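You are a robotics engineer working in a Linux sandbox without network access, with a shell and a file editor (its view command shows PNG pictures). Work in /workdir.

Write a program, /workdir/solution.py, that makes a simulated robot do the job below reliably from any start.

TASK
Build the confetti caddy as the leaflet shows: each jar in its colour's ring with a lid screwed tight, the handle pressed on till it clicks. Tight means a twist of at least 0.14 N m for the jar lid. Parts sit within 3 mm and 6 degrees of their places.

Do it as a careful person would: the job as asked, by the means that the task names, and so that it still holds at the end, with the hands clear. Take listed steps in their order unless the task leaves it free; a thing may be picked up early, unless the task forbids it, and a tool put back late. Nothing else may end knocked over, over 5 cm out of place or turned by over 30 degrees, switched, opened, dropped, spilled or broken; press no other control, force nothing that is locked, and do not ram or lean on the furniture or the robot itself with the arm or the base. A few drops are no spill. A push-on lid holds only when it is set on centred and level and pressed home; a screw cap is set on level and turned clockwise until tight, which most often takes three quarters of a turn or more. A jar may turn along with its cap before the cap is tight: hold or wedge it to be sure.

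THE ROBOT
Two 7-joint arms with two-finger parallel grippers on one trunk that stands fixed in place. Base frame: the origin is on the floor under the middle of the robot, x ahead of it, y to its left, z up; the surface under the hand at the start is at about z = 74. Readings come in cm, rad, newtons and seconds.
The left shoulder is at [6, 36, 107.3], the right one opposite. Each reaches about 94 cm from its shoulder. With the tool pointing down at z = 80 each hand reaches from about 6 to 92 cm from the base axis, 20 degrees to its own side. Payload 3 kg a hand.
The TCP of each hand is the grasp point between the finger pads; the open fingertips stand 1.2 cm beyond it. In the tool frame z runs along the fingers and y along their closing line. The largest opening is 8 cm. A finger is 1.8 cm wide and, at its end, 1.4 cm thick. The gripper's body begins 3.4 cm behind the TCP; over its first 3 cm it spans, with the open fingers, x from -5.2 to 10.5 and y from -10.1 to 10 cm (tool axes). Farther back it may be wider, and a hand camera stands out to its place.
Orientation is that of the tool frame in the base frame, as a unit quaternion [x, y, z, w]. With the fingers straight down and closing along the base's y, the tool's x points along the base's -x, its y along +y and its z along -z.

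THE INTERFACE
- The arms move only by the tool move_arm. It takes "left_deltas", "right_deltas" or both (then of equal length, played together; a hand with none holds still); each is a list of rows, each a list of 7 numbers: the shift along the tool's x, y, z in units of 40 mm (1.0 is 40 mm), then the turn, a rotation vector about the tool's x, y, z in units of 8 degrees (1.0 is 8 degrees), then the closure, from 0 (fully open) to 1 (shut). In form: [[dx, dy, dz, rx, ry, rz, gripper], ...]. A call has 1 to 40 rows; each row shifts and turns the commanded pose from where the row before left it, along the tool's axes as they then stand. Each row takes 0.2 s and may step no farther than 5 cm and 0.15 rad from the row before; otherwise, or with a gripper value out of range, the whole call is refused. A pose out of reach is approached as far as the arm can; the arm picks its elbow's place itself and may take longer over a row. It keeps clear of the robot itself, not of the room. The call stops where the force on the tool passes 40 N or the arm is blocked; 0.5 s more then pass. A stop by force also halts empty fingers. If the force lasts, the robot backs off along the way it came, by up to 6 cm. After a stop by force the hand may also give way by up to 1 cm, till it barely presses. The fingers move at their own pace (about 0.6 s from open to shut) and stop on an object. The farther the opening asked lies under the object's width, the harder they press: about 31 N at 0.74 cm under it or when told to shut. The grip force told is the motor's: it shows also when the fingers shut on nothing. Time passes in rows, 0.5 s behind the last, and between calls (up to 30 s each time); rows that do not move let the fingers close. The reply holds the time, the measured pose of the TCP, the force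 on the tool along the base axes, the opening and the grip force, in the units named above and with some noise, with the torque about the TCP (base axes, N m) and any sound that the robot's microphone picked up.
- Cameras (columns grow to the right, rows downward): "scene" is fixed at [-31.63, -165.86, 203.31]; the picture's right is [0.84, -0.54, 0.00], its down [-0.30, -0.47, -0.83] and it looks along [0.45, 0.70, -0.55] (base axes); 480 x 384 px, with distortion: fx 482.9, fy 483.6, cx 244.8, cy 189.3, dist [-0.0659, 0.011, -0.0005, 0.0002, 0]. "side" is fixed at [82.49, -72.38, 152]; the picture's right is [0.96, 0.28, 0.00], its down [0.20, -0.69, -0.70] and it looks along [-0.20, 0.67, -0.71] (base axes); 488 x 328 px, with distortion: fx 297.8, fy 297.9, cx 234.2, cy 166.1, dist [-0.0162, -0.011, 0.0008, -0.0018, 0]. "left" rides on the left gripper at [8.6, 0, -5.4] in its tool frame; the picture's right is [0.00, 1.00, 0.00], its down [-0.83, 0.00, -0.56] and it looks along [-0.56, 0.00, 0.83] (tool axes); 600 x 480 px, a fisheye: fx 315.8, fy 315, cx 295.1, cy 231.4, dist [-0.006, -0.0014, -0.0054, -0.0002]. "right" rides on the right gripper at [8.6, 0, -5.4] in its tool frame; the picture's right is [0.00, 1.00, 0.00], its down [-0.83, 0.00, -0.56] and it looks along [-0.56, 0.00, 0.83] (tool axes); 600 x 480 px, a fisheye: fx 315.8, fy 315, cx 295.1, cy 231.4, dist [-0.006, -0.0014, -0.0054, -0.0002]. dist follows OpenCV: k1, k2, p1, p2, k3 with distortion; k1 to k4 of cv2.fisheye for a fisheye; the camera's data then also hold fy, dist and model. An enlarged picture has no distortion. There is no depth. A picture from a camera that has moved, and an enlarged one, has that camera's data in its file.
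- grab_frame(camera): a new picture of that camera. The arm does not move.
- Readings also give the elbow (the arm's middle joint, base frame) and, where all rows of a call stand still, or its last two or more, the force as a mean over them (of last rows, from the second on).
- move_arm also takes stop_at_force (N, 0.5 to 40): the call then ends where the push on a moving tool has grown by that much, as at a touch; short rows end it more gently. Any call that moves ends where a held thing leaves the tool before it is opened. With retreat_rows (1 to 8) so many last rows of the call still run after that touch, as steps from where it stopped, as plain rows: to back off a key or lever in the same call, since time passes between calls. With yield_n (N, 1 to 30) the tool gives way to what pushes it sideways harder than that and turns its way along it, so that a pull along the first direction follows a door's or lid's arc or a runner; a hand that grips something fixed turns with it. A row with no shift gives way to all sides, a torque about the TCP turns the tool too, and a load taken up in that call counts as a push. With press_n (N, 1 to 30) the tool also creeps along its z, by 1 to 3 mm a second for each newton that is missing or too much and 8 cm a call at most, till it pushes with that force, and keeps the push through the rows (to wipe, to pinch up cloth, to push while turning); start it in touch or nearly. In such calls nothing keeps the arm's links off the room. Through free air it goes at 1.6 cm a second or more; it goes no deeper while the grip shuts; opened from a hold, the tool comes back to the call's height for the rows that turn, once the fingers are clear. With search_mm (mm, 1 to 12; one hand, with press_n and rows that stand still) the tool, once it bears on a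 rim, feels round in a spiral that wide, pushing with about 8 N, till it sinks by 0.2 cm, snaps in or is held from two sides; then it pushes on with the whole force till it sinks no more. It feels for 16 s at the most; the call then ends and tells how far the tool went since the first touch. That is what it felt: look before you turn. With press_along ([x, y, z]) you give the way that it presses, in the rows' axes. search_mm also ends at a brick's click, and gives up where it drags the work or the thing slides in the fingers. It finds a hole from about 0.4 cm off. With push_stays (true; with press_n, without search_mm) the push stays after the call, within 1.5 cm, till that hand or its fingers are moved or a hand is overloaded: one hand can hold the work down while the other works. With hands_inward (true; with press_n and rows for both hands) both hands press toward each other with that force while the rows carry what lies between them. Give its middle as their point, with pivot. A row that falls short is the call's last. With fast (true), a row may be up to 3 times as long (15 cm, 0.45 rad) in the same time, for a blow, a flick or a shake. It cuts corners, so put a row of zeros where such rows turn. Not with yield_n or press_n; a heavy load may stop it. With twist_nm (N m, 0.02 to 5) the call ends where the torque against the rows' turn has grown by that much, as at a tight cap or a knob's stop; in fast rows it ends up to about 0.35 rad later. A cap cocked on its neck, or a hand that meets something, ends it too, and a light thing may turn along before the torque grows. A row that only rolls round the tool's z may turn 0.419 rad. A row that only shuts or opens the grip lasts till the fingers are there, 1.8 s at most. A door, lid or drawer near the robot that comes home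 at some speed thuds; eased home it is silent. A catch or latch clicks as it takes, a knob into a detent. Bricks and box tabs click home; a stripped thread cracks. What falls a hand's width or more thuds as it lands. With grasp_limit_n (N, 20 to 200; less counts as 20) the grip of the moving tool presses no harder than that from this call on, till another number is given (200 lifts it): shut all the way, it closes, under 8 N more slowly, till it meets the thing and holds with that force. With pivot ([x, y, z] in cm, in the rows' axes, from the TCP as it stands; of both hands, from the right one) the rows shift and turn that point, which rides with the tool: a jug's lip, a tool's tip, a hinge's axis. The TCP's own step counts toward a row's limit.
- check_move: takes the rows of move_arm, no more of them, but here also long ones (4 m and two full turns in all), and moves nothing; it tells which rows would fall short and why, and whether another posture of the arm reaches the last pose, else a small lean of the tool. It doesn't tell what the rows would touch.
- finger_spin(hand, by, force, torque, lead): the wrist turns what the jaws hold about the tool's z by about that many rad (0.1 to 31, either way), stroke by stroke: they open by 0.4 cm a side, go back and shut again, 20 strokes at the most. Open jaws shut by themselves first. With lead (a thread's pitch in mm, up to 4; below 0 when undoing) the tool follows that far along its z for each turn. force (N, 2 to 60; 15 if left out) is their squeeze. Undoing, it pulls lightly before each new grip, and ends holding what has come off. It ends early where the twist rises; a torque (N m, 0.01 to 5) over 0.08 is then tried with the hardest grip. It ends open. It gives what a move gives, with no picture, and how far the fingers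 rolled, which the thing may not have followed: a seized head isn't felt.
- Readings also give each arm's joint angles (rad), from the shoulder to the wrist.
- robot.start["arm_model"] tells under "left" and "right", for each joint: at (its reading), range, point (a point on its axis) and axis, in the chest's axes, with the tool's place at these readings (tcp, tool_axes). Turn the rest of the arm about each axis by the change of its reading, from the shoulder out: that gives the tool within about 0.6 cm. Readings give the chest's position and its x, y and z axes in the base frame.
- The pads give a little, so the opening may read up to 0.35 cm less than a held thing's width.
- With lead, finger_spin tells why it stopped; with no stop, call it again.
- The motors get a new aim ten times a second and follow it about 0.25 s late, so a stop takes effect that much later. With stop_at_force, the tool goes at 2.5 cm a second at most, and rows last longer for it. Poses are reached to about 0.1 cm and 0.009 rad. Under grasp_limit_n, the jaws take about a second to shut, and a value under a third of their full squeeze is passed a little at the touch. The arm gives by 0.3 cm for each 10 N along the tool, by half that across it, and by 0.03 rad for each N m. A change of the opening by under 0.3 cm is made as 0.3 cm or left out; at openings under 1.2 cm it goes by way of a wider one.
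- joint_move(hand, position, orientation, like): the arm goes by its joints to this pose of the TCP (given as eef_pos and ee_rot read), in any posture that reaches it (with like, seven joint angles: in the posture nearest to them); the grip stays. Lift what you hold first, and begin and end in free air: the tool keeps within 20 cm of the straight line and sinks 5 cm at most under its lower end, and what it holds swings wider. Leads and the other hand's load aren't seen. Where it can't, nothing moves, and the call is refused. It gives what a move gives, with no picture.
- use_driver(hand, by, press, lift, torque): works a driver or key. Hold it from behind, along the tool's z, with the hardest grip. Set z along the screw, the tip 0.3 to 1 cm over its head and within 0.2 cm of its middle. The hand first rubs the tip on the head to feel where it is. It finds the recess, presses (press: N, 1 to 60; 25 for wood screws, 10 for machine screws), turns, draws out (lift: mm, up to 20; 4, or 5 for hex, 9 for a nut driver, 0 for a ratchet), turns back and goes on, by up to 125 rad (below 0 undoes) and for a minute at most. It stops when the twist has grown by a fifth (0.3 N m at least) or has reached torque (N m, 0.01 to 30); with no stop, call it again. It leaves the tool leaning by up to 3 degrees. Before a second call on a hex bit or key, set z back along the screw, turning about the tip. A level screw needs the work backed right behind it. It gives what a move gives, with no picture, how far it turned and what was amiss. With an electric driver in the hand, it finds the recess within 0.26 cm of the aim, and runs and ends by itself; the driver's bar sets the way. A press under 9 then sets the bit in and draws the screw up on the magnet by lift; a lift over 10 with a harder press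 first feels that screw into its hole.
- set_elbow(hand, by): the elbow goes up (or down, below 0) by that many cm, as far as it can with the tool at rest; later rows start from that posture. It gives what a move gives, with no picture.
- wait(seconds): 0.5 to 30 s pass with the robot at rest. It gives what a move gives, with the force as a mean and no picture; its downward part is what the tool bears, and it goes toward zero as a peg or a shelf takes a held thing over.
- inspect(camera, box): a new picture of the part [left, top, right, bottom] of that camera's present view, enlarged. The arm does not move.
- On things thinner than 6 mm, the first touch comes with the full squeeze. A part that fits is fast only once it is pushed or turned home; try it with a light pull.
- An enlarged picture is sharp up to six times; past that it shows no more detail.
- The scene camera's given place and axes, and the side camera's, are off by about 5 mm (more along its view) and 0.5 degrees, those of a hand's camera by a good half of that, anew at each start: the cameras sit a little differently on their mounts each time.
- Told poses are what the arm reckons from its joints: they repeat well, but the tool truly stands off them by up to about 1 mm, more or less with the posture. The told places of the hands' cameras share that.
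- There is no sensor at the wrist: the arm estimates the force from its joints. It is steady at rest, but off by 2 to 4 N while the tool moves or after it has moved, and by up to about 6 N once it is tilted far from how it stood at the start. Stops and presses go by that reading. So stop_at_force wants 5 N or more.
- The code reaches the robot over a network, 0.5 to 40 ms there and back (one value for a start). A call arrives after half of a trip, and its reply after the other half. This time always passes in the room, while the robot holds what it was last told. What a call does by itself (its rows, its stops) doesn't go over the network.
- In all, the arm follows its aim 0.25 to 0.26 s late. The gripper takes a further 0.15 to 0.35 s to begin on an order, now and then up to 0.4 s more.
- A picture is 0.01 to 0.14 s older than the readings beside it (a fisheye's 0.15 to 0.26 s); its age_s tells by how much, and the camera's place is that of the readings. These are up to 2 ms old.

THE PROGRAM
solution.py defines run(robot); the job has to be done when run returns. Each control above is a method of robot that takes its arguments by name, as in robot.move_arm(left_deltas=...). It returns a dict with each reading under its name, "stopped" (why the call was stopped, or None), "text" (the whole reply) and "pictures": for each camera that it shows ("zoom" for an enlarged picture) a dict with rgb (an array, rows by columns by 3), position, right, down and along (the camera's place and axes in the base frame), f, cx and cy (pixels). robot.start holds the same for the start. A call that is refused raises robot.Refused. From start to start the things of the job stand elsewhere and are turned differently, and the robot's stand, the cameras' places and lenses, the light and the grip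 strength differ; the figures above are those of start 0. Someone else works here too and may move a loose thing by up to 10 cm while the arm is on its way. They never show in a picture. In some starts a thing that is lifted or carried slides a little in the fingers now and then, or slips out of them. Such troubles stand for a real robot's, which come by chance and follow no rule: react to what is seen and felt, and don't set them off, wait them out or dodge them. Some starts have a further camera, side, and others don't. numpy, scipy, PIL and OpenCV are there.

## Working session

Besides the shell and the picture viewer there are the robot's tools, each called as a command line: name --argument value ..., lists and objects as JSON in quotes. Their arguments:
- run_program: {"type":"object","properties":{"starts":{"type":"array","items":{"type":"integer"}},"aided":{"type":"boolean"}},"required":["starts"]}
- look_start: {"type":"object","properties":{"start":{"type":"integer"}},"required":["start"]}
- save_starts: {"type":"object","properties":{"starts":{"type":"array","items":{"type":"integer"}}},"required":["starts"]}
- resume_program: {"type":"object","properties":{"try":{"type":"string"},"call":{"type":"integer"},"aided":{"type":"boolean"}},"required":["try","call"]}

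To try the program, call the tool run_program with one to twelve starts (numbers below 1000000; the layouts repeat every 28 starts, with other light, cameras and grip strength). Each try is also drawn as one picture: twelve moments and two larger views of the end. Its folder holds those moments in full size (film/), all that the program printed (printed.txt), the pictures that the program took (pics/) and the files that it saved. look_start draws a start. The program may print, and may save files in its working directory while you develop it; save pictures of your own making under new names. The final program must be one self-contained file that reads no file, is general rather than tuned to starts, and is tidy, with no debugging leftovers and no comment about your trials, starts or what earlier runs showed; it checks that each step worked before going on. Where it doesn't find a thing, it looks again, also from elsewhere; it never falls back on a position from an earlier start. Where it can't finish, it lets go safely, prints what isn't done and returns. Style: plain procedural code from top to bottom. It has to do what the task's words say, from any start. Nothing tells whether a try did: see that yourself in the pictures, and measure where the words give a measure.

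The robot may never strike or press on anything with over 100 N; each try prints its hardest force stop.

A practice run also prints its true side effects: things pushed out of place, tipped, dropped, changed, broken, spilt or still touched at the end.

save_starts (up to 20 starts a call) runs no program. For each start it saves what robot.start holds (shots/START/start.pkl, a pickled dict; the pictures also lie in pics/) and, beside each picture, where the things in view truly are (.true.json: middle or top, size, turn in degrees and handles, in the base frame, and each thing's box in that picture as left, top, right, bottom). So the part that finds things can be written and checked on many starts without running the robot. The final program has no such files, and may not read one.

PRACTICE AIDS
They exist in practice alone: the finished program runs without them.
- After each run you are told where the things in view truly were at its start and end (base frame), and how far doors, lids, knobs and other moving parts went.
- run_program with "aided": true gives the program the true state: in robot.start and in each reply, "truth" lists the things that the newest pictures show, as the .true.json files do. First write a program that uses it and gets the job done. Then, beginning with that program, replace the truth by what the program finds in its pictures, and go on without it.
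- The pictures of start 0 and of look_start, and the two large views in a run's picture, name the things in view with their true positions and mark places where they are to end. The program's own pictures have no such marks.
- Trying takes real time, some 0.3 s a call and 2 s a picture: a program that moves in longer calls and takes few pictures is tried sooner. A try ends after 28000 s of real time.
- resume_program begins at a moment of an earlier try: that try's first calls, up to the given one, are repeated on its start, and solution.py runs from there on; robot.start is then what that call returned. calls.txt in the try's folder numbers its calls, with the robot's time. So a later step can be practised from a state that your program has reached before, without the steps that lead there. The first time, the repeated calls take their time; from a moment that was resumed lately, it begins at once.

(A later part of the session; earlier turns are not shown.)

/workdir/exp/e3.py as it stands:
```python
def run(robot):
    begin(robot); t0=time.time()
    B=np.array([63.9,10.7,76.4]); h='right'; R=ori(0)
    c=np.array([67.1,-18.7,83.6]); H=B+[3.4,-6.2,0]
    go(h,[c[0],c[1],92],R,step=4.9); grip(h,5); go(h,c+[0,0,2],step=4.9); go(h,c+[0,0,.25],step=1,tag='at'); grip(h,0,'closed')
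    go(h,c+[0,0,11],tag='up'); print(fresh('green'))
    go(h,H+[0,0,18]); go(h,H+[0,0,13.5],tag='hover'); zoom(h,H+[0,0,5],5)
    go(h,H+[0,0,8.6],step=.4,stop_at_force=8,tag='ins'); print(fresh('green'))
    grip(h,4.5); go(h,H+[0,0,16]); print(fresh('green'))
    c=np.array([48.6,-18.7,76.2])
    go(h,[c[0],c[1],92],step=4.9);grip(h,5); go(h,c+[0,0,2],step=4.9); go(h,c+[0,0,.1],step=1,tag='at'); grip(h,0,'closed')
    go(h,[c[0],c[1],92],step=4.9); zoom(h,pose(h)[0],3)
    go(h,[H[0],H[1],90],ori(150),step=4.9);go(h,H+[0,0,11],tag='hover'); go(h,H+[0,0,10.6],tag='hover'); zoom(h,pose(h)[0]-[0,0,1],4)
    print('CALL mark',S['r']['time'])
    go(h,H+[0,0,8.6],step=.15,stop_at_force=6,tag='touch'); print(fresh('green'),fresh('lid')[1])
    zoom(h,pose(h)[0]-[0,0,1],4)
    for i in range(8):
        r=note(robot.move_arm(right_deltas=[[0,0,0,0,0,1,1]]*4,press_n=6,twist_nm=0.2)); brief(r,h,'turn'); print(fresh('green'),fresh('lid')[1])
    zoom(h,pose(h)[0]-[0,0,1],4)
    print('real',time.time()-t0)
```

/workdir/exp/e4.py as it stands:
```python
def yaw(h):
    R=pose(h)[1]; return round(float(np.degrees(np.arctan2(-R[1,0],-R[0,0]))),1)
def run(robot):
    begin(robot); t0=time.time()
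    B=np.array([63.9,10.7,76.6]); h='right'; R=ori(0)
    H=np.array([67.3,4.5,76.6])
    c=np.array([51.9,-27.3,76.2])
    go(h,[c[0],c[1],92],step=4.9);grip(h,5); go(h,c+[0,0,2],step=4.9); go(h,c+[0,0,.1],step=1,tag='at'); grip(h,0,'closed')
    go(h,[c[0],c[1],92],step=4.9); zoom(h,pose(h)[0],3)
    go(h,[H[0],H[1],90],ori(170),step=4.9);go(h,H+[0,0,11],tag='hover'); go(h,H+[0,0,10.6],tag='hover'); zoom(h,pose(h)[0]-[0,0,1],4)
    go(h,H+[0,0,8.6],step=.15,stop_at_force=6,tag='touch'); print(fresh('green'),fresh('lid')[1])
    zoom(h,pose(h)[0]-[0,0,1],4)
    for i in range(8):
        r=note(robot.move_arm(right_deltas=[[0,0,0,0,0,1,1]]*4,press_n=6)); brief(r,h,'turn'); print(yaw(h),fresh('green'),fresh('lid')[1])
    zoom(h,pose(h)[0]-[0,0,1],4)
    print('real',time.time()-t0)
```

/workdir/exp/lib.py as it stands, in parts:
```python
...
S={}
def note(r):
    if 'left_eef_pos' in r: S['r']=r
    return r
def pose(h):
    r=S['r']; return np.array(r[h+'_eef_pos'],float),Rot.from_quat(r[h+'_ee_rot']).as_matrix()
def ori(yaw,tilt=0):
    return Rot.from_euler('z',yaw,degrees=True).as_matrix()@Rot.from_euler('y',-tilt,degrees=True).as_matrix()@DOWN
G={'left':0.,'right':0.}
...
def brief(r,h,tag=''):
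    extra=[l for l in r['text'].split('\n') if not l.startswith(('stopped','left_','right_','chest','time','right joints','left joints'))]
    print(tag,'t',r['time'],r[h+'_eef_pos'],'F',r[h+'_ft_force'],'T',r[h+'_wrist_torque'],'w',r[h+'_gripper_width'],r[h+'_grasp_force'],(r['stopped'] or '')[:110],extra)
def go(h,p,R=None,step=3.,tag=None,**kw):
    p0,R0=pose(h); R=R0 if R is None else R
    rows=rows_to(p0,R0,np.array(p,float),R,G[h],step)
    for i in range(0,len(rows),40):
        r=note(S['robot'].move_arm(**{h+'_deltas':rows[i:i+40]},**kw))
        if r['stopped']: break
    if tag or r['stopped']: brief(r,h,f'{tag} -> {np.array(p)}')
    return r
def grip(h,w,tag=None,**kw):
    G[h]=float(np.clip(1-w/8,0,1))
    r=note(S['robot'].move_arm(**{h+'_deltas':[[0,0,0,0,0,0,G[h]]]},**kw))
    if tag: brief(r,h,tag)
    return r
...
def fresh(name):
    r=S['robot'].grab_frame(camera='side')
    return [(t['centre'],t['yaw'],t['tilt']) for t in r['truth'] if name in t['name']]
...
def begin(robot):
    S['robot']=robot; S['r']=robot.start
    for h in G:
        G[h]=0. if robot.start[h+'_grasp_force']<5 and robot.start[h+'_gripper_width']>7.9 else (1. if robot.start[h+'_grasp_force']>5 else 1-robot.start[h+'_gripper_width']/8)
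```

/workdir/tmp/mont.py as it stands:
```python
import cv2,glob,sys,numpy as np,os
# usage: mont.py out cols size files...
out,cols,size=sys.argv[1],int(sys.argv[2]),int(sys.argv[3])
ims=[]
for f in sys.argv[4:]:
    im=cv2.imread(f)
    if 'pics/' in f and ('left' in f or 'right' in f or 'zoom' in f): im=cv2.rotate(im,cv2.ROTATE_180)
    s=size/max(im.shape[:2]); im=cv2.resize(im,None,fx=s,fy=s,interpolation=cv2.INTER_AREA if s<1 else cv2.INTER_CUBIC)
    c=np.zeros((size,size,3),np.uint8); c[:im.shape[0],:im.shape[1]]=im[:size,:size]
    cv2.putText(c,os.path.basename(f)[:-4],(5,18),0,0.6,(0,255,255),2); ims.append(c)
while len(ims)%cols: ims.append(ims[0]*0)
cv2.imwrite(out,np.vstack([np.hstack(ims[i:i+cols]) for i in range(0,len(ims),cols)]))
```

View /workdir/tmp/a.png

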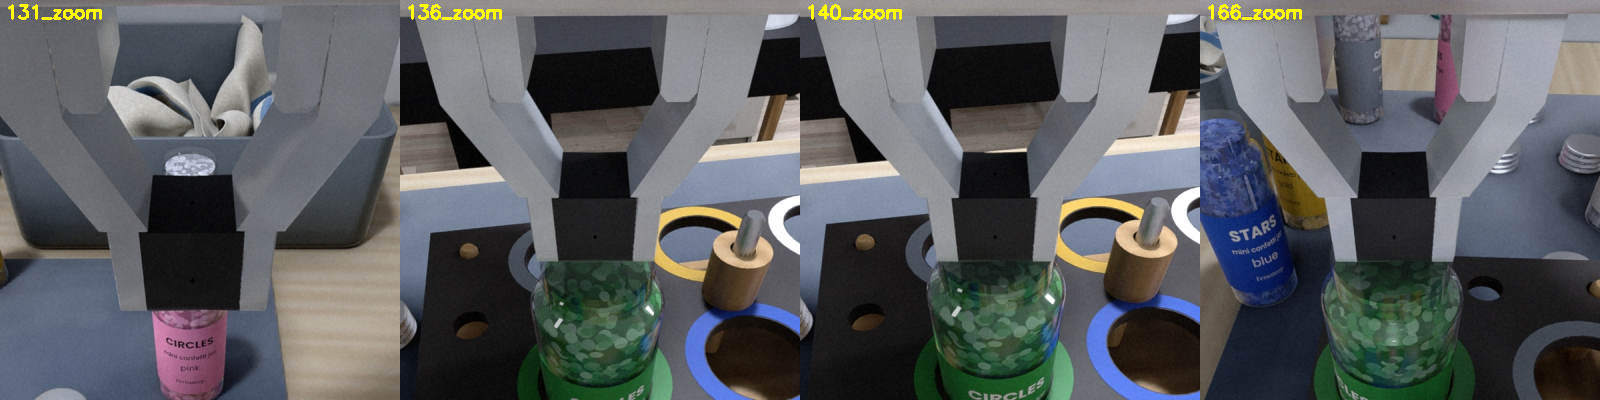

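```bash
cd /workdir; python3 - <<'E'
s=open('exp/e4.py').read()
s=s.replace("""    c=np.array([51.9,-27.3,76.2])
    go(h,[c[0],c[1],92],step=4.9);grip(h,5); go(h,c+[0,0,2],step=4.9);""","""    c=np.array([48.6,-18.7,76.2])
    go(h,[c[0],c[1],92],step=4.9);grip(h,5)
    for k in range(3):
        go(h,c+[0,0,8],step=4.9); n=np.array(fresh('lid')[1][0])+[0,0,.7]; print(n)
        if np.linalg.norm(n-c)<.2: break
        c=n
    go(h,c+[0,0,2],step=4.9);""")
open('exp/e4.py','w').write(s)
E
cat exp/lib.py exp/e4.py > solution.py
```

```text
(no output)
```

resume_program --try "runs/009_start13" --call 98 --aided true

```text
start 13: the program ran to its end; ended at 177 s after 42 calls; force stops 0; side effects: caddy green is still touched; picture: runs/011_start13/film.png
truly, at the start (base frame, cm): wooden pillar middle [55.9, 48.8, 77.5], turned -90.0 degrees; wooden pillar middle [55.9, 43.6, 77.5], turned -90.0 degrees; wooden pillar middle [55.9, 38.4, 77.5], turned -90.0 degrees; wooden pillar middle [46.6, 18.7, 77.2], turned -58.0 degrees; well plate middle [69.4, 40.0, 77.4], turned -90.0 degrees; white confetti jar middle [53.9, -12.8, 79.2], turned 132.0 degrees; gold confetti jar middle [74.3, -12.1, 79.2], turned -114.0 degrees; silver confetti jar middle [72.6, -26.9, 79.2], turned 0.0 degrees; pink confetti jar middle [64.4, -26.9, 79.2], turned 0.0 degrees; blue confetti jar middle [75.8, -5.1, 79.2], turned 131.0 degrees; green confetti jar middle [67.1, -18.7, 79.2], turned 2.0 degrees; confetti scoop middle [48.6, 42.5, 80.0], turned -90.0 degrees; picker pen middle [48.6, 48.5, 80.4], turned -90.0 degrees; jar lid middle [46.9, -8.3, 75.5], turned 170.0 degrees; jar lid middle [48.6, -18.7, 75.5], turned 90.0 degrees; jar lid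 middle [61.3, -19.8, 75.5], turned 22.0 degrees
truly, at the end (base frame, cm): wooden pillar middle [59.4, 21.4, 78.1], turned -11.0 degrees; wooden pillar middle [68.4, 0.9, 78.1], turned -10.0 degrees; wooden pillar middle [68.4, 20.5, 78.1], turned 63.0 degrees; wooden pillar middle [59.4, 0.0, 78.1], turned -58.0 degrees; well plate middle [63.9, 10.8, 81.0], turned -90.0 degrees; white confetti jar middle [53.9, -12.8, 79.2], turned 131.0 degrees; gold confetti jar middle [74.3, -12.1, 79.2], turned -114.0 degrees; silver confetti jar middle [72.6, -26.9, 79.2], turned 0.0 degrees; pink confetti jar middle [64.4, -26.9, 79.2], turned 0.0 degrees; blue confetti jar middle [75.8, -5.1, 79.2], turned 131.0 degrees; green confetti jar middle [67.1, 4.6, 81.0], turned -149.0 degrees; confetti scoop middle [48.6, 42.5, 80.0], turned -90.0 degrees; picker pen middle [48.6, 48.5, 80.4], turned -90.0 degrees; jar lid middle [46.9, -8.3, 75.5], turned 170.0 degrees; jar lid middle [52.0, -27.3, 75.5], turned 92.0 degrees; jar lid middle [61.3, -19.8, 75.5], turned 22.0 degrees
[ 48.6 -18.7  76.2]
at -> [ 48.6 -18.7  76.3] t 153.5 [48.61, -18.73, 76.26] F [1.5, 2.6, 0.0] T [-0.31, 0.05, -0.04] w 4.99 0.0  []
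closed t 155.1 [48.6, -18.71, 76.25] F [1.4, 1.9, 0.9] T [-0.23, 0.06, -0.05] w 0.0 22.0  []
hover -> [67.3  4.5 87.6] t 162.2 [67.28, 4.48, 87.68] F [-0.3, 1.1, 0.0] T [-0.1, -0.16, -0.06] w 0.0 22.2  []
hover -> [67.3  4.5 87.2] t 162.9 [67.37, 4.52, 87.17] F [0.7, 2.2, 0.6] T [-0.22, 0.02, 0.28] w 0.0 21.7  []
touch -> [67.3  4.5 85.2] t 164.9 [67.34, 4.52, 86.68] F [0.0, 0.0, 0.5] T [0.16, -0.05, 0.22] w 0.0 21.5 stopped in row 7 (right hand): the force on the tool changed by as much as was asked; the commanded pose now l []
[([67.3, 4.5, 81.0], 2.0, 0)] ([52.0, -27.3, 75.5], 92.0, 0)
turn t 166.3 [67.38, 4.54, 86.68] F [2.1, 0.9, 7.3] T [-0.15, 0.08, -0.06] w 0.0 21.8  []
138.2 [([67.2, 4.7, 81.0], -16.0, 0)] ([52.0, -27.3, 75.5], 92.0, 0)
turn t 167.8 [67.45, 4.53, 86.67] F [-0.3, 0.2, 6.9] T [-0.33, -0.27, 0.1] w 0.0 21.2  []
105.8 [([67.2, 4.7, 81.0], -38.0, 0)] ([52.0, -27.3, 75.5], 92.0, 0)
turn t 169.2 [67.35, 4.48, 86.69] F [1.3, -1.7, 7.4] T [-0.22, -0.03, 0.02] w 0.0 21.7  []
73.7 [([67.2, 4.7, 81.0], -58.0, 0)] ([52.0, -27.3, 75.5], 92.0, 0)
turn t 170.7 [67.35, 4.53, 86.68] F [2.6, 1.2, 5.9] T [-0.34, 0.39, -0.2] w 0.0 22.4  []
41.8 [([67.2, 4.7, 81.0], -74.0, 0)] ([52.0, -27.3, 75.5], 92.0, 0)
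turn t 172.1 [67.4, 4.52, 86.68] F [0.8, -0.3, 5.2] T [-0.19, -0.08, 0.04] w 0.0 21.7  []
9.9 [([67.3, 4.7, 81.0], -103.0, 0)] ([52.0, -27.3, 75.5], 92.0, 0)
turn t 173.6 [67.39, 4.52, 86.7] F [2.6, 0.2, 5.3] T [-0.22, -0.01, -0.03] w 0.0 21.6  []
-22.1 [([67.2, 4.7, 81.0], -121.0, 0)] ([52.0, -27.3, 75.5], 92.0, 0)
turn t 175.1 [67.48, 4.5, 86.66] F [1.5, -0.8, 6.3] T [-0.36, -0.14, -0.19] w 0.0 22.6  []
-54.3 [([67.2, 4.7, 81.0], -129.0, 0)] ([52.0, -27.3, 75.5], 92.0, 0)
turn t 176.6 [67.38, 4.46, 86.67] F [1.2, 0.1, 7.5] T [-0.35, -0.09, -0.04] w 0.0 22.2  []
-86.1 [([67.1, 4.6, 81.0], -149.0, 0)] ([52.0, -27.3, 75.5], 92.0, 0)
real 107.45319604873657
```

```bash
cd /workdir; d=$(ls -d runs/* | tail -1); head -8 $d/printed.txt | cut -c1-330; python3 tmp/mont.py tmp/a.png 4 400 $d/pics/*zoom.png
```

```text
[ 48.6 -18.7  76.2]
at -> [ 48.6 -18.7  76.3] t 153.5 [48.61, -18.73, 76.26] F [1.5, 2.6, 0.0] T [-0.31, 0.05, -0.04] w 4.99 0.0  []
closed t 155.1 [48.6, -18.71, 76.25] F [1.4, 1.9, 0.9] T [-0.23, 0.06, -0.05] w 0.0 22.0  []
hover -> [67.3  4.5 87.6] t 162.2 [67.28, 4.48, 87.68] F [-0.3, 1.1, 0.0] T [-0.1, -0.16, -0.06] w 0.0 22.2  []
hover -> [67.3  4.5 87.2] t 162.9 [67.37, 4.52, 87.17] F [0.7, 2.2, 0.6] T [-0.22, 0.02, 0.28] w 0.0 21.7  []
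touch -> [67.3  4.5 85.2] t 164.9 [67.34, 4.52, 86.68] F [0.0, 0.0, 0.5] T [0.16, -0.05, 0.22] w 0.0 21.5 stopped in row 7 (right hand): the force on the tool changed by as much as was asked; the commanded pose now l []
[([67.3, 4.5, 81.0], 2.0, 0)] ([52.0, -27.3, 75.5], 92.0, 0)
turn t 166.3 [67.38, 4.54, 86.68] F [2.1, 0.9, 7.3] T [-0.15, 0.08, -0.06] w 0.0 21.8  []
```

View /workdir/tmp/a.png

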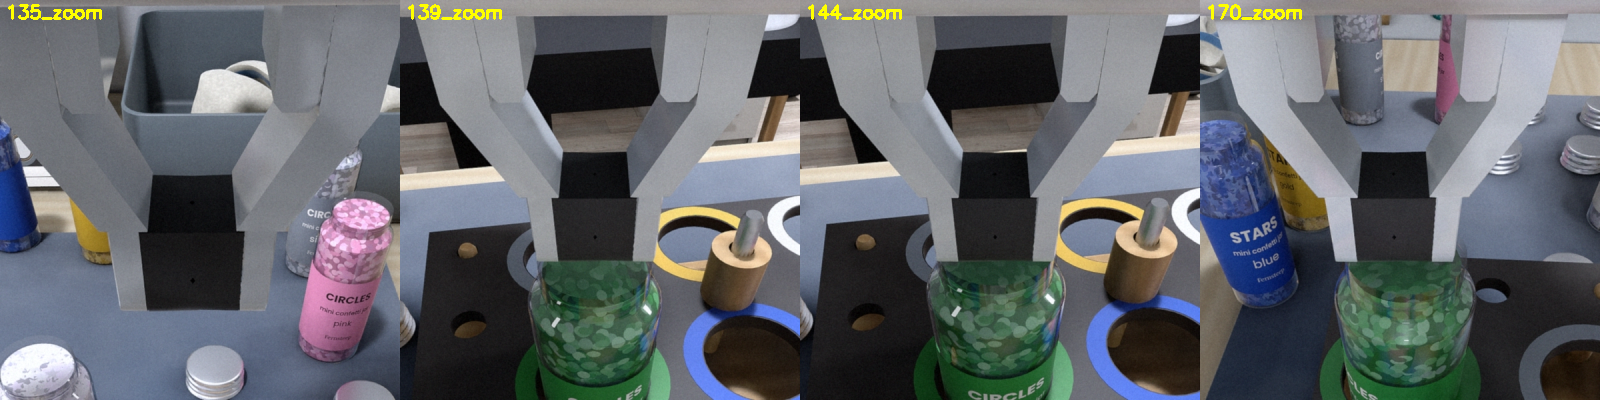

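```bash
cd /workdir; python3 - <<'E'
s=open('exp/e4.py').read()
s=s.replace("""        go(h,c+[0,0,8],step=4.9); n=np.array(fresh('lid')[1][0])+[0,0,.7]; print(n)
""","""        for dz in (6,4,2.5,1.5):
            go(h,c+[0,0,dz],step=4.9); n=np.array(fresh('lid')[1][0])+[0,0,.7]; print(dz,S['r']['time'],n)
        if np.linalg.norm(n-c)>.2: go(h,c+[0,0,10],step=4.9); go(h,n+[0,0,10],step=4.9)
""").replace("go(h,c+[0,0,2],step=4.9);"," ").replace("      go(h,c+[0,0,.1]","    go(h,c+[0,0,.1]").replace("grip(h,0,'closed')\n","grip(h,0,'closed')\n    if S['r']['right_gripper_width']<2: return\n")
open('exp/e4.py','w').write(s)
E
cat exp/lib.py exp/e4.py > solution.py; python3 -m py_compile solution.py
```

```text
(no output)
```

resume_program --try "runs/009_start13" --call 98 --aided true

```text
start 13: the program ran to its end; ended at 184 s after 57 calls; force stops 0; side effects: caddy lid1 is still touched; picture: runs/012_start13/film.png
truly, at the start (base frame, cm): wooden pillar middle [55.9, 48.8, 77.5], turned -90.0 degrees; wooden pillar middle [55.9, 43.6, 77.5], turned -90.0 degrees; wooden pillar middle [55.9, 38.4, 77.5], turned -90.0 degrees; wooden pillar middle [46.6, 18.7, 77.2], turned -58.0 degrees; well plate middle [69.4, 40.0, 77.4], turned -90.0 degrees; white confetti jar middle [53.9, -12.8, 79.2], turned 132.0 degrees; gold confetti jar middle [74.3, -12.1, 79.2], turned -114.0 degrees; silver confetti jar middle [72.6, -26.9, 79.2], turned 0.0 degrees; pink confetti jar middle [64.4, -26.9, 79.2], turned 0.0 degrees; blue confetti jar middle [75.8, -5.1, 79.2], turned 131.0 degrees; green confetti jar middle [67.1, -18.7, 79.2], turned 2.0 degrees; confetti scoop middle [48.6, 42.5, 80.0], turned -90.0 degrees; picker pen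 middle [48.6, 48.5, 80.4], turned -90.0 degrees; jar lid middle [46.9, -8.3, 75.5], turned 170.0 degrees; jar lid middle [48.6, -18.7, 75.5], turned 90.0 degrees; jar lid middle [61.3, -19.8, 75.5], turned 22.0 degrees
truly, at the end (base frame, cm): wooden pillar middle [59.4, 21.4, 78.1], turned -11.0 degrees; wooden pillar middle [68.4, 0.9, 78.1], turned -10.0 degrees; wooden pillar middle [68.4, 20.5, 78.1], turned 63.0 degrees; wooden pillar middle [59.4, 0.0, 78.1], turned -58.0 degrees; well plate middle [64.0, 10.7, 81.0], turned -90.0 degrees; white confetti jar middle [53.9, -12.8, 79.2], turned 131.0 degrees; gold confetti jar middle [74.3, -12.1, 79.2], turned -114.0 degrees; silver confetti jar middle [72.6, -26.9, 79.2], turned 0.0 degrees; pink confetti jar middle [64.4, -26.9, 79.2], turned 0.0 degrees; blue confetti jar middle [75.8, -5.1, 79.2], turned 131.0 degrees; green confetti jar middle [67.4, 4.4, 81.0], turned -30.0 degrees; confetti scoop middle [48.6, 42.5, 80.0], turned -90.0 degrees; picker pen middle [48.6, 48.5, 80.4], turned -90.0 degrees; jar lid middle [46.9, -8.3, 75.5], turned 170.0 degrees; jar lid middle [67.3, 4.5, 85.3], turned 1.0 degrees; jar lid middle [61.3, -19.8, 75.5], turned 22.0 degrees
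6 151.9 [ 49.5 -21.1  76.2]
4 152.7 [ 51.8 -27.3  76.2]
2.5 153.5 [ 51.8 -27.3  76.2]
1.5 154.3 [ 51.8 -27.3  76.2]
6 157.2 [ 51.8 -27.3  76.2]
4 157.9 [ 51.8 -27.3  76.2]
2.5 158.7 [ 51.8 -27.3  76.2]
1.5 159.5 [ 51.8 -27.3  76.2]
at -> [ 51.8 -27.3  76.3] t 160.5 [51.83, -27.33, 76.33] F [1.0, 1.8, 0.2] T [-0.04, -0.12, -0.03] w 4.99 0.0  []
closed t 162.2 [51.82, -27.33, 76.33] F [0.9, 1.8, 0.1] T [-0.05, -0.12, -0.05] w 3.31 30.4  []
hover -> [67.3  4.5 87.6] t 169.2 [67.23, 4.54, 87.63] F [0.4, 0.7, 0.0] T [-0.12, -0.02, 0.01] w 3.31 30.9  []
hover -> [67.3  4.5 87.2] t 170.0 [67.36, 4.47, 87.12] F [0.7, 2.2, 0.3] T [-0.29, 0.06, -0.19] w 3.31 30.6  []
touch -> [67.3  4.5 85.2] t 172.5 [67.31, 4.5, 86.31] F [1.1, 1.7, 2.2] T [-0.15, 0.1, -0.09] w 3.31 30.2 stopped in row 9 (right hand): the force on the tool changed by as much as was asked; the commanded pose now l []
[([67.3, 4.5, 81.0], 2.0, 0)] ([67.3, 4.5, 85.5], -103.0, 0)
turn t 174.0 [67.33, 4.49, 86.27] F [-0.1, 0.6, 6.0] T [-0.24, 0.01, 0.08] w 3.31 31.2  []
137.9 [([67.3, 4.5, 81.0], -9.0, 0)] ([67.3, 4.5, 85.4], -135.0, 0)
turn t 175.4 [67.31, 4.52, 86.26] F [-0.4, 0.0, 5.8] T [-0.14, -0.12, 0.04] w 3.31 31.6  []
106.1 [([67.3, 4.5, 81.0], -12.0, 0)] ([67.3, 4.6, 85.4], -167.0, 0)
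turn t 176.8 [67.36, 4.54, 86.24] F [-0.4, 1.2, 5.3] T [-0.02, -0.35, -0.07] w 3.31 31.0  []
73.9 [([67.4, 4.6, 81.0], -15.0, 0)] ([67.4, 4.6, 85.4], 161.0, 0)
turn t 178.3 [67.32, 4.52, 86.21] F [1.4, 1.4, 6.3] T [-0.22, 0.05, -0.13] w 3.31 30.6  []
41.9 [([67.4, 4.5, 81.0], -16.0, 0)] ([67.4, 4.5, 85.4], 129.0, 0)
turn t 179.7 [67.36, 4.49, 86.16] F [0.5, 3.1, 7.4] T [-0.34, 0.04, -0.07] w 3.31 30.6  []
10.0 [([67.4, 4.5, 81.0], -17.0, 0)] ([67.4, 4.5, 85.3], 97.0, 0)
turn t 181.1 [67.4, 4.52, 86.14] F [-0.6, 2.6, 5.4] T [-0.29, -0.37, 0.07] w 3.31 30.8  []
-22.3 [([67.4, 4.5, 81.0], -22.0, 0)] ([67.4, 4.5, 85.3], 65.0, 1)
turn t 182.6 [67.42, 4.51, 86.13] F [-0.1, 1.9, 8.4] T [-0.35, -0.16, 0.02] w 3.31 30.8  []
-54.2 [([67.4, 4.5, 81.0], -25.0, 0)] ([67.4, 4.5, 85.3], 33.0, 0)
turn t 184.0 [67.35, 4.48, 86.1] F [1.8, 0.9, 5.3] T [-0.11, -0.07, -0.22] w 3.31 30.9  []
-85.9 [([67.4, 4.4, 81.0], -30.0, 1)] ([67.3, 4.5, 85.3], 1.0, 1)
real 121.19855999946594
```

```bash
cd /workdir; tail -1 runs/012_start13/calls.txt; cat > exp/e5.py <<'E'
def yaw(h):
    R=pose(h)[1]; return round(float(np.degrees(np.arctan2(-R[1,0],-R[0,0]))),1)
def st(h):
    r=S['robot'].grab_frame(camera='side')['truth']
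    j=[t for t in r if 'green' in t['name']][0]; l=[t for t in r if 'lid' in t['name']][1]
    print('      hand',yaw(h),'jar',j['yaw'],'lid',l['yaw'],l['centre'],'rel',(j['yaw']-l['yaw'])%360)
def run(robot):
    begin(robot); t0=time.time(); h='right'
    grip(h,4.4); p=pose(h)[0]
    note(robot.move_arm(right_deltas=[[0,0,0,0,0,-2.9,G[h]]]*11)); go(h,[67.35,4.45,86.05]); grip(h,0,'closed'); st(h)
    for n in (6,6,6,6,15,15,25,25,30,30):
        r=note(robot.move_arm(right_deltas=[[0,0,0,0,0,.5,1]]*6,press_n=n)); brief(r,h,f'turn {n}'); st(h)
    print('real',time.time()-t0)
E
cat exp/lib.py exp/e5.py > solution.py
```

```text
155 184.1 s inspect
```

resume_program --try "runs/012_start13" --call 155 --aided true

```text
start 13: the program ran to its end; ended at 209 s after 25 calls; force stops 0; side effects: caddy lid1 is still touched; picture: runs/013_start13/film.png
truly, at the start (base frame, cm): wooden pillar middle [55.9, 48.8, 77.5], turned -90.0 degrees; wooden pillar middle [55.9, 43.6, 77.5], turned -90.0 degrees; wooden pillar middle [55.9, 38.4, 77.5], turned -90.0 degrees; wooden pillar middle [46.6, 18.7, 77.2], turned -58.0 degrees; well plate middle [69.4, 40.0, 77.4], turned -90.0 degrees; white confetti jar middle [53.9, -12.8, 79.2], turned 132.0 degrees; gold confetti jar middle [74.3, -12.1, 79.2], turned -114.0 degrees; silver confetti jar middle [72.6, -26.9, 79.2], turned 0.0 degrees; pink confetti jar middle [64.4, -26.9, 79.2], turned 0.0 degrees; blue confetti jar middle [75.8, -5.1, 79.2], turned 131.0 degrees; green confetti jar middle [67.1, -18.7, 79.2], turned 2.0 degrees; confetti scoop middle [48.6, 42.5, 80.0], turned -90.0 degrees; picker pen middle [48.6, 48.5, 80.4], turned -90.0 degrees; jar lid middle [46.9,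 -8.3, 75.5], turned 170.0 degrees; jar lid middle [48.6, -18.7, 75.5], turned 90.0 degrees; jar lid middle [61.3, -19.8, 75.5], turned 22.0 degrees
truly, at the end (base frame, cm): wooden pillar middle [59.2, 21.3, 78.2], turned -10.0 degrees; wooden pillar middle [68.7, 1.0, 78.2], turned -10.0 degrees; wooden pillar middle [68.2, 20.6, 78.2], turned 63.0 degrees; wooden pillar middle [59.7, -0.1, 78.2], turned -56.0 degrees; well plate middle [64.0, 10.7, 81.2], turned -87.0 degrees; white confetti jar middle [53.9, -12.8, 79.2], turned 131.0 degrees; gold confetti jar middle [74.3, -12.1, 79.2], turned -114.0 degrees; silver confetti jar middle [72.6, -26.9, 79.2], turned 0.0 degrees; pink confetti jar middle [64.4, -26.9, 79.2], turned 0.0 degrees; blue confetti jar middle [75.8, -5.1, 79.2], turned 131.0 degrees; green confetti jar middle [67.8, 4.8, 81.0], turned -137.0 degrees; confetti scoop middle [48.6, 42.5, 80.0], turned -90.0 degrees; picker pen middle [48.6, 48.5, 80.4], turned -90.0 degrees; jar lid middle [46.9, -8.3, 75.5], turned 170.0 degrees; jar lid middle [67.8, 4.8, 85.1], turned 124.0 degrees; jar lid middle [61.3, -19.8, 75.5], turned 22.0 degrees
closed t 190.9 [67.36, 4.43, 86.04] F [0.6, 1.1, -1.0] T [-0.33, -0.11, -0.28] w 3.24 30.7  []
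      hand 169.2 jar -30.0 lid 1.0 [67.4, 4.4, 85.3] rel 329.0
turn 6 t 192.7 [67.42, 4.49, 85.99] F [0.8, 1.6, 4.2] T [0.0, -0.03, -0.21] w 3.24 30.5  []
      hand 145.2 jar -37.0 lid -23.0 [67.5, 4.5, 85.3] rel 346.0
turn 6 t 194.4 [67.43, 4.51, 85.97] F [2.2, 1.7, 4.6] T [-0.03, 0.05, 0.01] w 3.24 31.3  []
      hand 121.4 jar -39.0 lid -46.0 [67.5, 4.5, 85.2] rel 7.0
turn 6 t 196.2 [67.45, 4.45, 85.96] F [1.2, 2.4, 4.7] T [-0.32, -0.07, -0.27] w 3.24 30.8  []
      hand 97.2 jar -42.0 lid -70.0 [67.5, 4.4, 85.2] rel 28.0
turn 6 t 198.0 [67.49, 4.52, 85.93] F [-1.0, 0.8, 6.0] T [0.01, 0.05, -0.08] w 3.24 30.8  []
      hand 73.3 jar -45.0 lid -94.0 [67.5, 4.4, 85.2] rel 49.0
turn 15 t 199.8 [67.59, 4.57, 85.91] F [-0.9, 0.1, 14.4] T [-0.07, -0.07, -0.06] w 3.24 30.9  []
      hand 49.3 jar -45.0 lid -118.0 [67.5, 4.5, 85.2] rel 73.0
turn 15 t 201.7 [67.61, 4.58, 85.89] F [-0.8, 1.3, 13.0] T [-0.3, -0.42, 0.14] w 3.24 31.0  []
      hand 25.4 jar -56.0 lid -142.0 [67.5, 4.6, 85.2] rel 86.0
turn 25 t 203.5 [67.71, 4.68, 85.85] F [2.7, 1.9, 25.6] T [-0.38, -0.04, -0.08] w 3.24 31.0  []
      hand 1.6 jar -73.0 lid -165.0 [67.6, 4.7, 85.2] rel 92.0
turn 25 t 205.3 [67.75, 4.63, 85.84] F [1.8, 0.5, 25.9] T [-0.21, -0.02, 0.02] w 3.24 31.0  []
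      hand -22.5 jar -94.0 lid 171.0 [67.7, 4.7, 85.1] rel 95.0
turn 30 t 207.1 [67.76, 4.75, 85.74] F [0.0, 2.3, 28.3] T [-0.17, 0.01, -0.13] w 3.24 31.2  []
      hand -46.3 jar -115.0 lid 148.0 [67.7, 4.8, 85.1] rel 97.0
turn 30 t 208.8 [67.8, 4.79, 85.73] F [2.2, 0.0, 29.8] T [-0.07, 0.06, 0.01] w 3.24 30.9  []
      hand -70.4 jar -137.0 lid 124.0 [67.8, 4.8, 85.1] rel 99.0
real 136.92749571800232
```

```bash
cd /workdir
cat > exp/e6.py <<'E'
def yaw(h):
    R=pose(h)[1]; return round(float(np.degrees(np.arctan2(-R[1,0],-R[0,0]))),1)
def st(h):
    r=S['robot'].grab_frame(camera='side')['truth']
    j=[t for t in r if 'green' in t['name']][0]; l=[t for t in r if 'lid' in t['name']][1]
    return f"hand {yaw(h)} jar {j['yaw']} {l['centre']} rel {(j['yaw']-l['yaw'])%360}"
def run(robot):
    begin(robot); t0=time.time(); h='right'
    p0=pose('left')[0]; out=[]
    for d in [(0,0,0),(.5,0,0),(-.5,0,0),(0,.5,0),(0,-.5,0),(.02,0,0),(.02,0,0),(.02,0,0),(-.02,0,0),(-.02,0,0),(-.02,0,0),(0,0,0)]:
        note(robot.move_arm(left_deltas=[[*d,0,0,0,0]])); out.append(pose('left')[0]-p0)
    print(np.array(out).T)
    grip(h,4.4); A=np.array([67.3,4.5])
    for sgn in (-1,):
      for th in (.05,.1,.15,.2,.25,.3,.1,.15,.2):
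        y=yaw(h); r=note(robot.move_arm(right_deltas=[[0,0,0,0,0,sgn*.5,G[h]]]*6,twist_nm=th)); print('free',th,bool(r['stopped']),round(yaw(h)-y,1),r['right_wrist_torque'][2])
    go(h,[*A,86.05],ori(170)); grip(h,0); print(st(h))
    def turn(deg,n,rows,**kw):
        p,R=pose(h); e=np.array([*(A-p[:2]),0]); rs=[]
        for i in range(rows):
            rs.append([*(R.T@e/4*(i==0)),0,0,deg/8/rows,1])
        return note(robot.move_arm(right_deltas=[[float(x) for x in r] for r in rs],press_n=n,**kw))
    turn(96,6,8); print(st(h))
    for n in (12,18,24,30): turn(0,n,3); print(n,pose(h)[0])
    for th in (.6,.5,.4,.35,.3,.25,.2,.15,.1):
        y=yaw(h); r=turn(18,30,6,twist_nm=th); print(th,bool(r['stopped']),round(yaw(h)-y,1),r['right_wrist_torque'][2],r['right_ft_force'],st(h))
    print('real',time.time()-t0)
E
cat exp/lib.py exp/e6.py > solution.py
```

```text
(no output)
```

resume_program --try "runs/012_start13" --call 155 --aided true

```text
start 13: the program ran to its end; ended at 237 s after 49 calls; force stops 0; side effects: caddy lid1 is still touched; picture: runs/014_start13/film.png
truly, at the start (base frame, cm): wooden pillar middle [55.9, 48.8, 77.5], turned -90.0 degrees; wooden pillar middle [55.9, 43.6, 77.5], turned -90.0 degrees; wooden pillar middle [55.9, 38.4, 77.5], turned -90.0 degrees; wooden pillar middle [46.6, 18.7, 77.2], turned -58.0 degrees; well plate middle [69.4, 40.0, 77.4], turned -90.0 degrees; white confetti jar middle [53.9, -12.8, 79.2], turned 132.0 degrees; gold confetti jar middle [74.3, -12.1, 79.2], turned -114.0 degrees; silver confetti jar middle [72.6, -26.9, 79.2], turned 0.0 degrees; pink confetti jar middle [64.4, -26.9, 79.2], turned 0.0 degrees; blue confetti jar middle [75.8, -5.1, 79.2],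 turned 131.0 degrees; green confetti jar middle [67.1, -18.7, 79.2], turned 2.0 degrees; confetti scoop middle [48.6, 42.5, 80.0], turned -90.0 degrees; picker pen middle [48.6, 48.5, 80.4], turned -90.0 degrees; jar lid middle [46.9, -8.3, 75.5], turned 170.0 degrees; jar lid middle [48.6, -18.7, 75.5], turned 90.0 degrees; jar lid middle [61.3, -19.8, 75.5], turned 22.0 degrees
truly, at the end (base frame, cm): wooden pillar middle [59.3, 21.4, 78.2], turned -11.0 degrees; wooden pillar middle [68.6, 1.0, 78.2], turned -9.0 degrees; wooden pillar middle [68.3, 20.6, 78.2], turned 63.0 degrees; wooden pillar middle [59.6, -0.1, 78.2], turned -56.0 degrees; well plate middle [64.0, 10.8, 81.1], turned -88.0 degrees; white confetti jar middle [53.9, -12.8, 79.2], turned 131.0 degrees; gold confetti jar middle [74.3, -12.1, 79.2], turned -114.0 degrees; silver confetti jar middle [72.6, -26.9, 79.2], turned 0.0 degrees; pink confetti jar middle [64.4, -26.9, 79.2], turned 0.0 degrees; blue confetti jar middle [75.8, -5.1, 79.2], turned 131.0 degrees; green confetti jar middle [67.7, 4.8, 81.0], turned -108.0 degrees; confetti scoop middle [48.6, 42.5, 80.0], turned -90.0 degrees; picker pen middle [48.6, 48.5, 80.4], turned -90.0 degrees; jar lid middle [46.9, -8.3, 75.5], turned 170.0 degrees; jar lid middle [67.7, 4.8, 85.2], turned 155.0 degrees; jar lid middle [61.3, -19.8, 75.5], turned 22.0 degrees
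[[-0.01 -2.    0.07 -0.02 -0.01 -0.07 -0.16 -0.22 -0.21 -0.08 -0.05 -0.05]
 [-0.01  0.04 -0.01  1.97  0.06  0.    0.04 -0.01  0.03  0.02 -0.02 -0.01]
 [ 0.01 -0.05  0.01 -0.07 -0.05 -0.06 -0.01 -0.02 -0.03 -0.03 -0.01 -0.02]]
free 0.05 False 24.3 -0.13
free 0.1 True 4.9 -0.18
free 0.15 False 23.9 -0.16
free 0.2 False 24.2 0.05
free 0.25 True 23.9 -0.21
free 0.3 False 24.1 0.05
free 0.1 True 1.8 -0.05
free 0.15 False 24.1 0.06
free 0.2 True 11.0 -0.06
hand 170.0 jar -30.0 [67.4, 4.5, 85.3] rel 329.0
hand 74.0 jar -51.0 [67.4, 4.4, 85.2] rel 43.0
12 [67.45  4.56 85.94]
18 [67.35  4.53 85.92]
24 [67.38  4.57 85.9 ]
30 [67.39  4.58 85.89]
0.6 False -17.7 -0.14 [2.2, 2.9, 26.9] hand 56.0 jar -51.0 [67.2, 4.5, 85.2] rel 60.0
0.5 False -17.9 0.04 [-0.5, 2.5, 27.5] hand 38.1 jar -52.0 [67.3, 4.5, 85.2] rel 77.0
0.4 False -18.2 -0.08 [1.5, 3.1, 31.0] hand 19.9 jar -55.0 [67.2, 4.5, 85.1] rel 92.0
0.35 False -17.8 -0.1 [-1.0, 2.1, 30.1] hand 2.1 jar -68.0 [67.2, 4.5, 85.1] rel 96.0
0.3 True -9.3 -0.16 [-0.9, 1.5, 2.7] hand -7.2 jar -76.0 [67.3, 4.6, 85.2] rel 97.0
0.25 True -10.9 -0.16 [0.4, 0.2, 2.8] hand -18.1 jar -87.0 [67.6, 4.8, 85.2] rel 97.0
0.2 True -3.3 0.06 [-0.5, 1.6, 3.4] hand -21.4 jar -90.0 [67.5, 4.7, 85.2] rel 97.0
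0.15 False -17.3 0.12 [0.0, 1.1, 29.3] hand -38.7 jar -107.0 [67.7, 4.9, 85.1] rel 97.0
0.1 True -0.9 0.05 [0.9, 0.5, 4.7] hand -39.6 jar -108.0 [67.7, 4.8, 85.2] rel 97.0
real 224.46013760566711
```

```bash
cd /workdir
cat > exp/e7.py <<'E'
def yaw(h):
    R=pose(h)[1]; return round(float(np.degrees(np.arctan2(-R[1,0],-R[0,0]))),1)
def st(h):
    r=S['robot'].grab_frame(camera='side')['truth']
    j=[t for t in r if 'green' in t['name']][0]; l=[t for t in r if 'lid' in t['name']][1]
    return f"hand {yaw(h)} jar {j['yaw']} {l['centre']} rel {(j['yaw']-l['yaw'])%360}"
def run(robot):
    begin(robot); t0=time.time(); h='right'
    go(h,pose(h)[0]+[0,0,1],step=.5); go(h,pose(h)[0]+[0,0,12]); go(h,[58,0,102],ori(60)); go(h,[58,0,102],ori(160)); 
    j=fresh('green')[0]; print(j); c=np.array(j[0])-[0,0,1.5]
    R=ori(-70,70)
    go('left',c-R[:,2]*12,R,tag='l'); go('left',c-R[:,2]*4,tag='l'); go('left',c,step=1,tag='l'); grip('left',0,'l'); print(st(h))
    def turn(deg,rows,**kw):
        return note(robot.move_arm(right_deltas=[[0,0,0,0,0,deg/8/rows,1]]*rows,**kw))
    r=turn(88,8); print(st(h))
    for th in (.15,.2,.25,.3,.3,.35,.4,.4,.45,.5,.5,.6,.6,.7,.8,.9):
        y=yaw(h); r=turn(20,20,twist_nm=th); print(th,bool(r['stopped']),round(yaw(h)-y,1),r['right_wrist_torque'][2],r['left_wrist_torque'][2],st(h),[l for l in r['text'].split('\n') if 'sound' in l or 'crack' in l])
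    print('real',time.time()-t0)
E
cat exp/lib.py exp/e7.py > solution.py
```

```text
(no output)
```

resume_program --try "runs/012_start13" --call 155 --aided true

```text
start 13: the program ran to its end; ended at 278 s after 44 calls; force stops 0; side effects: caddy green is still touched; caddy lid1 is still touched; picture: runs/015_start13/film.png
truly, at the start (base frame, cm): wooden pillar middle [55.9, 48.8, 77.5], turned -90.0 degrees; wooden pillar middle [55.9, 43.6, 77.5], turned -90.0 degrees; wooden pillar middle [55.9, 38.4, 77.5], turned -90.0 degrees; wooden pillar middle [46.6, 18.7, 77.2], turned -58.0 degrees; well plate middle [69.4, 40.0, 77.4], turned -90.0 degrees; white confetti jar middle [53.9, -12.8, 79.2], turned 132.0 degrees; gold confetti jar middle [74.3, -12.1, 79.2], turned -114.0 degrees; silver confetti jar middle [72.6, -26.9, 79.2], turned 0.0 degrees; pink confetti jar middle [64.4, -26.9, 79.2], turned 0.0 degrees; blue confetti jar middle [75.8, -5.1, 79.2], turned 131.0 degrees; green confetti jar middle [67.1, -18.7, 79.2], turned 2.0 degrees; confetti scoop middle [48.6, 42.5, 80.0], turned -90.0 degrees; picker pen middle [48.6, 48.5, 80.4], turned -90.0 degrees; jar lid middle [46.9, -8.3, 75.5], turned 170.0 degrees; jar lid middle [48.6, -18.7, 75.5], turned 90.0 degrees; jar lid middle [61.3, -19.8, 75.5], turned 22.0 degrees
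truly, at the end (base frame, cm): wooden pillar middle [59.4, 21.4, 78.1], turned -11.0 degrees; wooden pillar middle [68.4, 0.9, 78.1], turned -10.0 degrees; wooden pillar middle [68.4, 20.5, 78.1], turned 63.0 degrees; wooden pillar middle [59.4, 0.0, 78.1], turned -58.0 degrees; well plate middle [64.0, 10.7, 81.0], turned -90.0 degrees; white confetti jar middle [53.9, -12.8, 79.2], turned 131.0 degrees; gold confetti jar middle [74.3, -12.1, 79.2], turned -114.0 degrees; silver confetti jar middle [72.6, -26.9, 79.2], turned 0.0 degrees; pink confetti jar middle [64.4, -26.9, 79.2], turned 0.0 degrees; blue confetti jar middle [75.8, -5.1, 79.2], turned 131.0 degrees; green confetti jar middle [57.8, -0.2, 96.8], turned -152.0 degrees; confetti scoop middle [48.6, 42.5, 80.0], turned -90.0 degrees; picker pen middle [48.6, 48.5, 80.4], turned -90.0 degrees; jar lid middle [46.9, -8.3, 75.5], turned 170.0 degrees; jar lid middle [57.9, -0.3, 101.0], turned 102.0 degrees; jar lid middle [61.3, -19.8, 75.5], turned 22.0 degrees
([57.9, 0.0, 96.8], -144.0, 1)
l -> [54.04 10.6  99.4 ] t 197.1 [54.06, 10.64, 99.39] F [-0.9, -1.1, -3.9] T [-0.34, -0.28, -0.09] w 3.96 0.0  []
l -> [56.61  3.53 96.67] t 198.3 [56.65, 3.5, 96.64] F [-0.7, -1.0, -2.8] T [-0.29, -0.19, -0.07] w 3.96 0.0  []
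l -> [57.9  0.  95.3] t 199.6 [57.84, 0.1, 95.24] F [-2.0, 3.5, -1.3] T [-0.43, -0.34, 0.04] w 3.96 0.1  []
l t 200.7 [57.85, 0.09, 95.21] F [-2.1, 3.3, -2.3] T [-0.55, -0.47, 0.1] w 3.63 30.7  []
hand 160.0 jar -145.0 [58.1, -0.2, 101.1] rel 328.0
hand 72.5 jar -146.0 [58.0, -0.1, 101.0] rel 55.0
0.15 True -17.6 0.11 0.02 hand 54.9 jar -146.0 [58.0, -0.1, 101.1] rel 72.0 []
0.2 True -4.1 0.11 0.12 hand 50.8 jar -146.0 [58.0, -0.1, 101.1] rel 76.0 []
0.25 False -20.1 0.1 -0.26 hand 30.7 jar -147.0 [58.0, -0.2, 101.1] rel 95.0 []
0.3 True -13.8 0.16 0.14 hand 16.9 jar -147.0 [58.0, -0.2, 101.1] rel 105.0 []
0.3 True -16.2 0.07 -0.15 hand 0.7 jar -149.0 [58.1, -0.2, 101.1] rel 105.0 []
0.35 True -3.3 0.17 -0.27 hand -2.6 jar -150.0 [58.1, -0.3, 101.1] rel 105.0 []
0.4 False -19.8 0.31 -0.22 hand -22.4 jar -150.0 [58.1, -0.3, 101.1] rel 105.0 []
0.4 False -19.8 0.28 -0.38 hand -42.2 jar -150.0 [58.1, -0.3, 101.1] rel 106.0 []
0.45 False -19.9 0.31 -0.27 hand -62.1 jar -150.0 [58.0, -0.4, 101.1] rel 106.0 []
0.5 False -20.6 0.08 -0.2 hand -82.7 jar -150.0 [58.0, -0.3, 101.1] rel 105.0 []
0.5 True -11.2 0.2 -0.35 hand -93.9 jar -151.0 [58.0, -0.3, 101.1] rel 106.0 []
0.6 False -19.8 -0.04 -0.1 hand -113.7 jar -151.0 [57.9, -0.4, 101.1] rel 106.0 []
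0.6 False -10.6 0.17 -0.23 hand -124.3 jar -152.0 [57.9, -0.3, 101.0] rel 106.0 []
0.7 False 0.0 0.16 -0.22 hand -124.3 jar -152.0 [57.9, -0.3, 101.0] rel 106.0 []
0.8 False -0.2 0.15 -0.22 hand -124.5 jar -152.0 [57.9, -0.3, 101.0] rel 106.0 []
0.9 False 0.0 0.15 -0.19 hand -124.5 jar -152.0 [57.9, -0.3, 101.0] rel 106.0 []
real 242.43059754371643
```

```bash
cd /workdir
cat > exp/e8.py <<'E'
def yaw(h):
    R=pose(h)[1]; return round(float(np.degrees(np.arctan2(-R[1,0],-R[0,0]))),1)
def st(h):
    r=S['robot'].grab_frame(camera='side')['truth']
    j=[t for t in r if 'green' in t['name']][0]; l=[t for t in r if 'lid' in t['name']][1]
    return f"hand {yaw(h)} jar {j['yaw']} {l['centre']} rel {(j['yaw']-l['yaw'])%360}"
def run(robot):
    begin(robot); t0=time.time(); h='right'; G['left']=0
    grip(h,4.4); A=np.array([67.3,4.5])
    go(h,[*A,86.05],ori(40)); go(h,[*A,86.05],ori(170))
    def turn(deg,n,rows,**kw):
        p,R=pose(h); e=np.array([*(A-p[:2]),0])*(.7 if n else 0); rs=[]
        for i in range(rows):
            rs.append([*(R.T@e/4*(i==0)),0,0,deg/8/rows,G[h]])
        if n: kw['press_n']=n
        return note(robot.move_arm(right_deltas=[[float(x) for x in r] for r in rs],**kw))
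    def sample(tag,n,N,d=2.):
        T=np.array([[r['right_wrist_torque'][2],r['left_wrist_torque'][2],r['right_ft_force'][2]] for r in [turn(d,n,1) for i in range(N)]])
        print(tag,n,'mean',np.round(T.mean(0),3).tolist(),'se',np.round(T.std(0)/N**.5,3).tolist(),st(h))
    sample('free',0,25,1.); go(h,[*A,86.05],ori(195))
    grip(h,0); turn(100,6,10); print(st(h))
    turn(30,8,6); print(st(h))
    for n in (8,15,22,30):
        turn(0,n,3); turn(0,n,3); turn(12,n,6); print(st(h)); sample('press',n,20 if n in (15,30) else 4,1.5)
    grip(h,4.4); go(h,[*A,86.05],ori(20));go(h,[*A,86.0],ori(160)); grip(h,0,grasp_limit_n=20)
    go(h,pose(h)[0]+[0,0,1],step=.5); go(h,pose(h)[0]+[0,0,12]); go(h,[58,0,102])
    j=fresh('green')[0]; print(j); c=np.array(j[0])-[0,0,1.5]
    R=ori(-70,70); grip('left',8)
    go('left',c-R[:,2]*12,R); go('left',c-R[:,2]*4); go('left',c,step=1); grip('left',0,'l'); print(st(h),S['r']['right_grasp_force'])
    turn(20,0,10); sample('held20',0,25)
    grip(h,0,'r',grasp_limit_n=200); turn(20,0,10); sample('held31',0,25)
    print('real',time.time()-t0)
E
cat exp/lib.py exp/e8.py > solution.py
```

```text
(no output)
```

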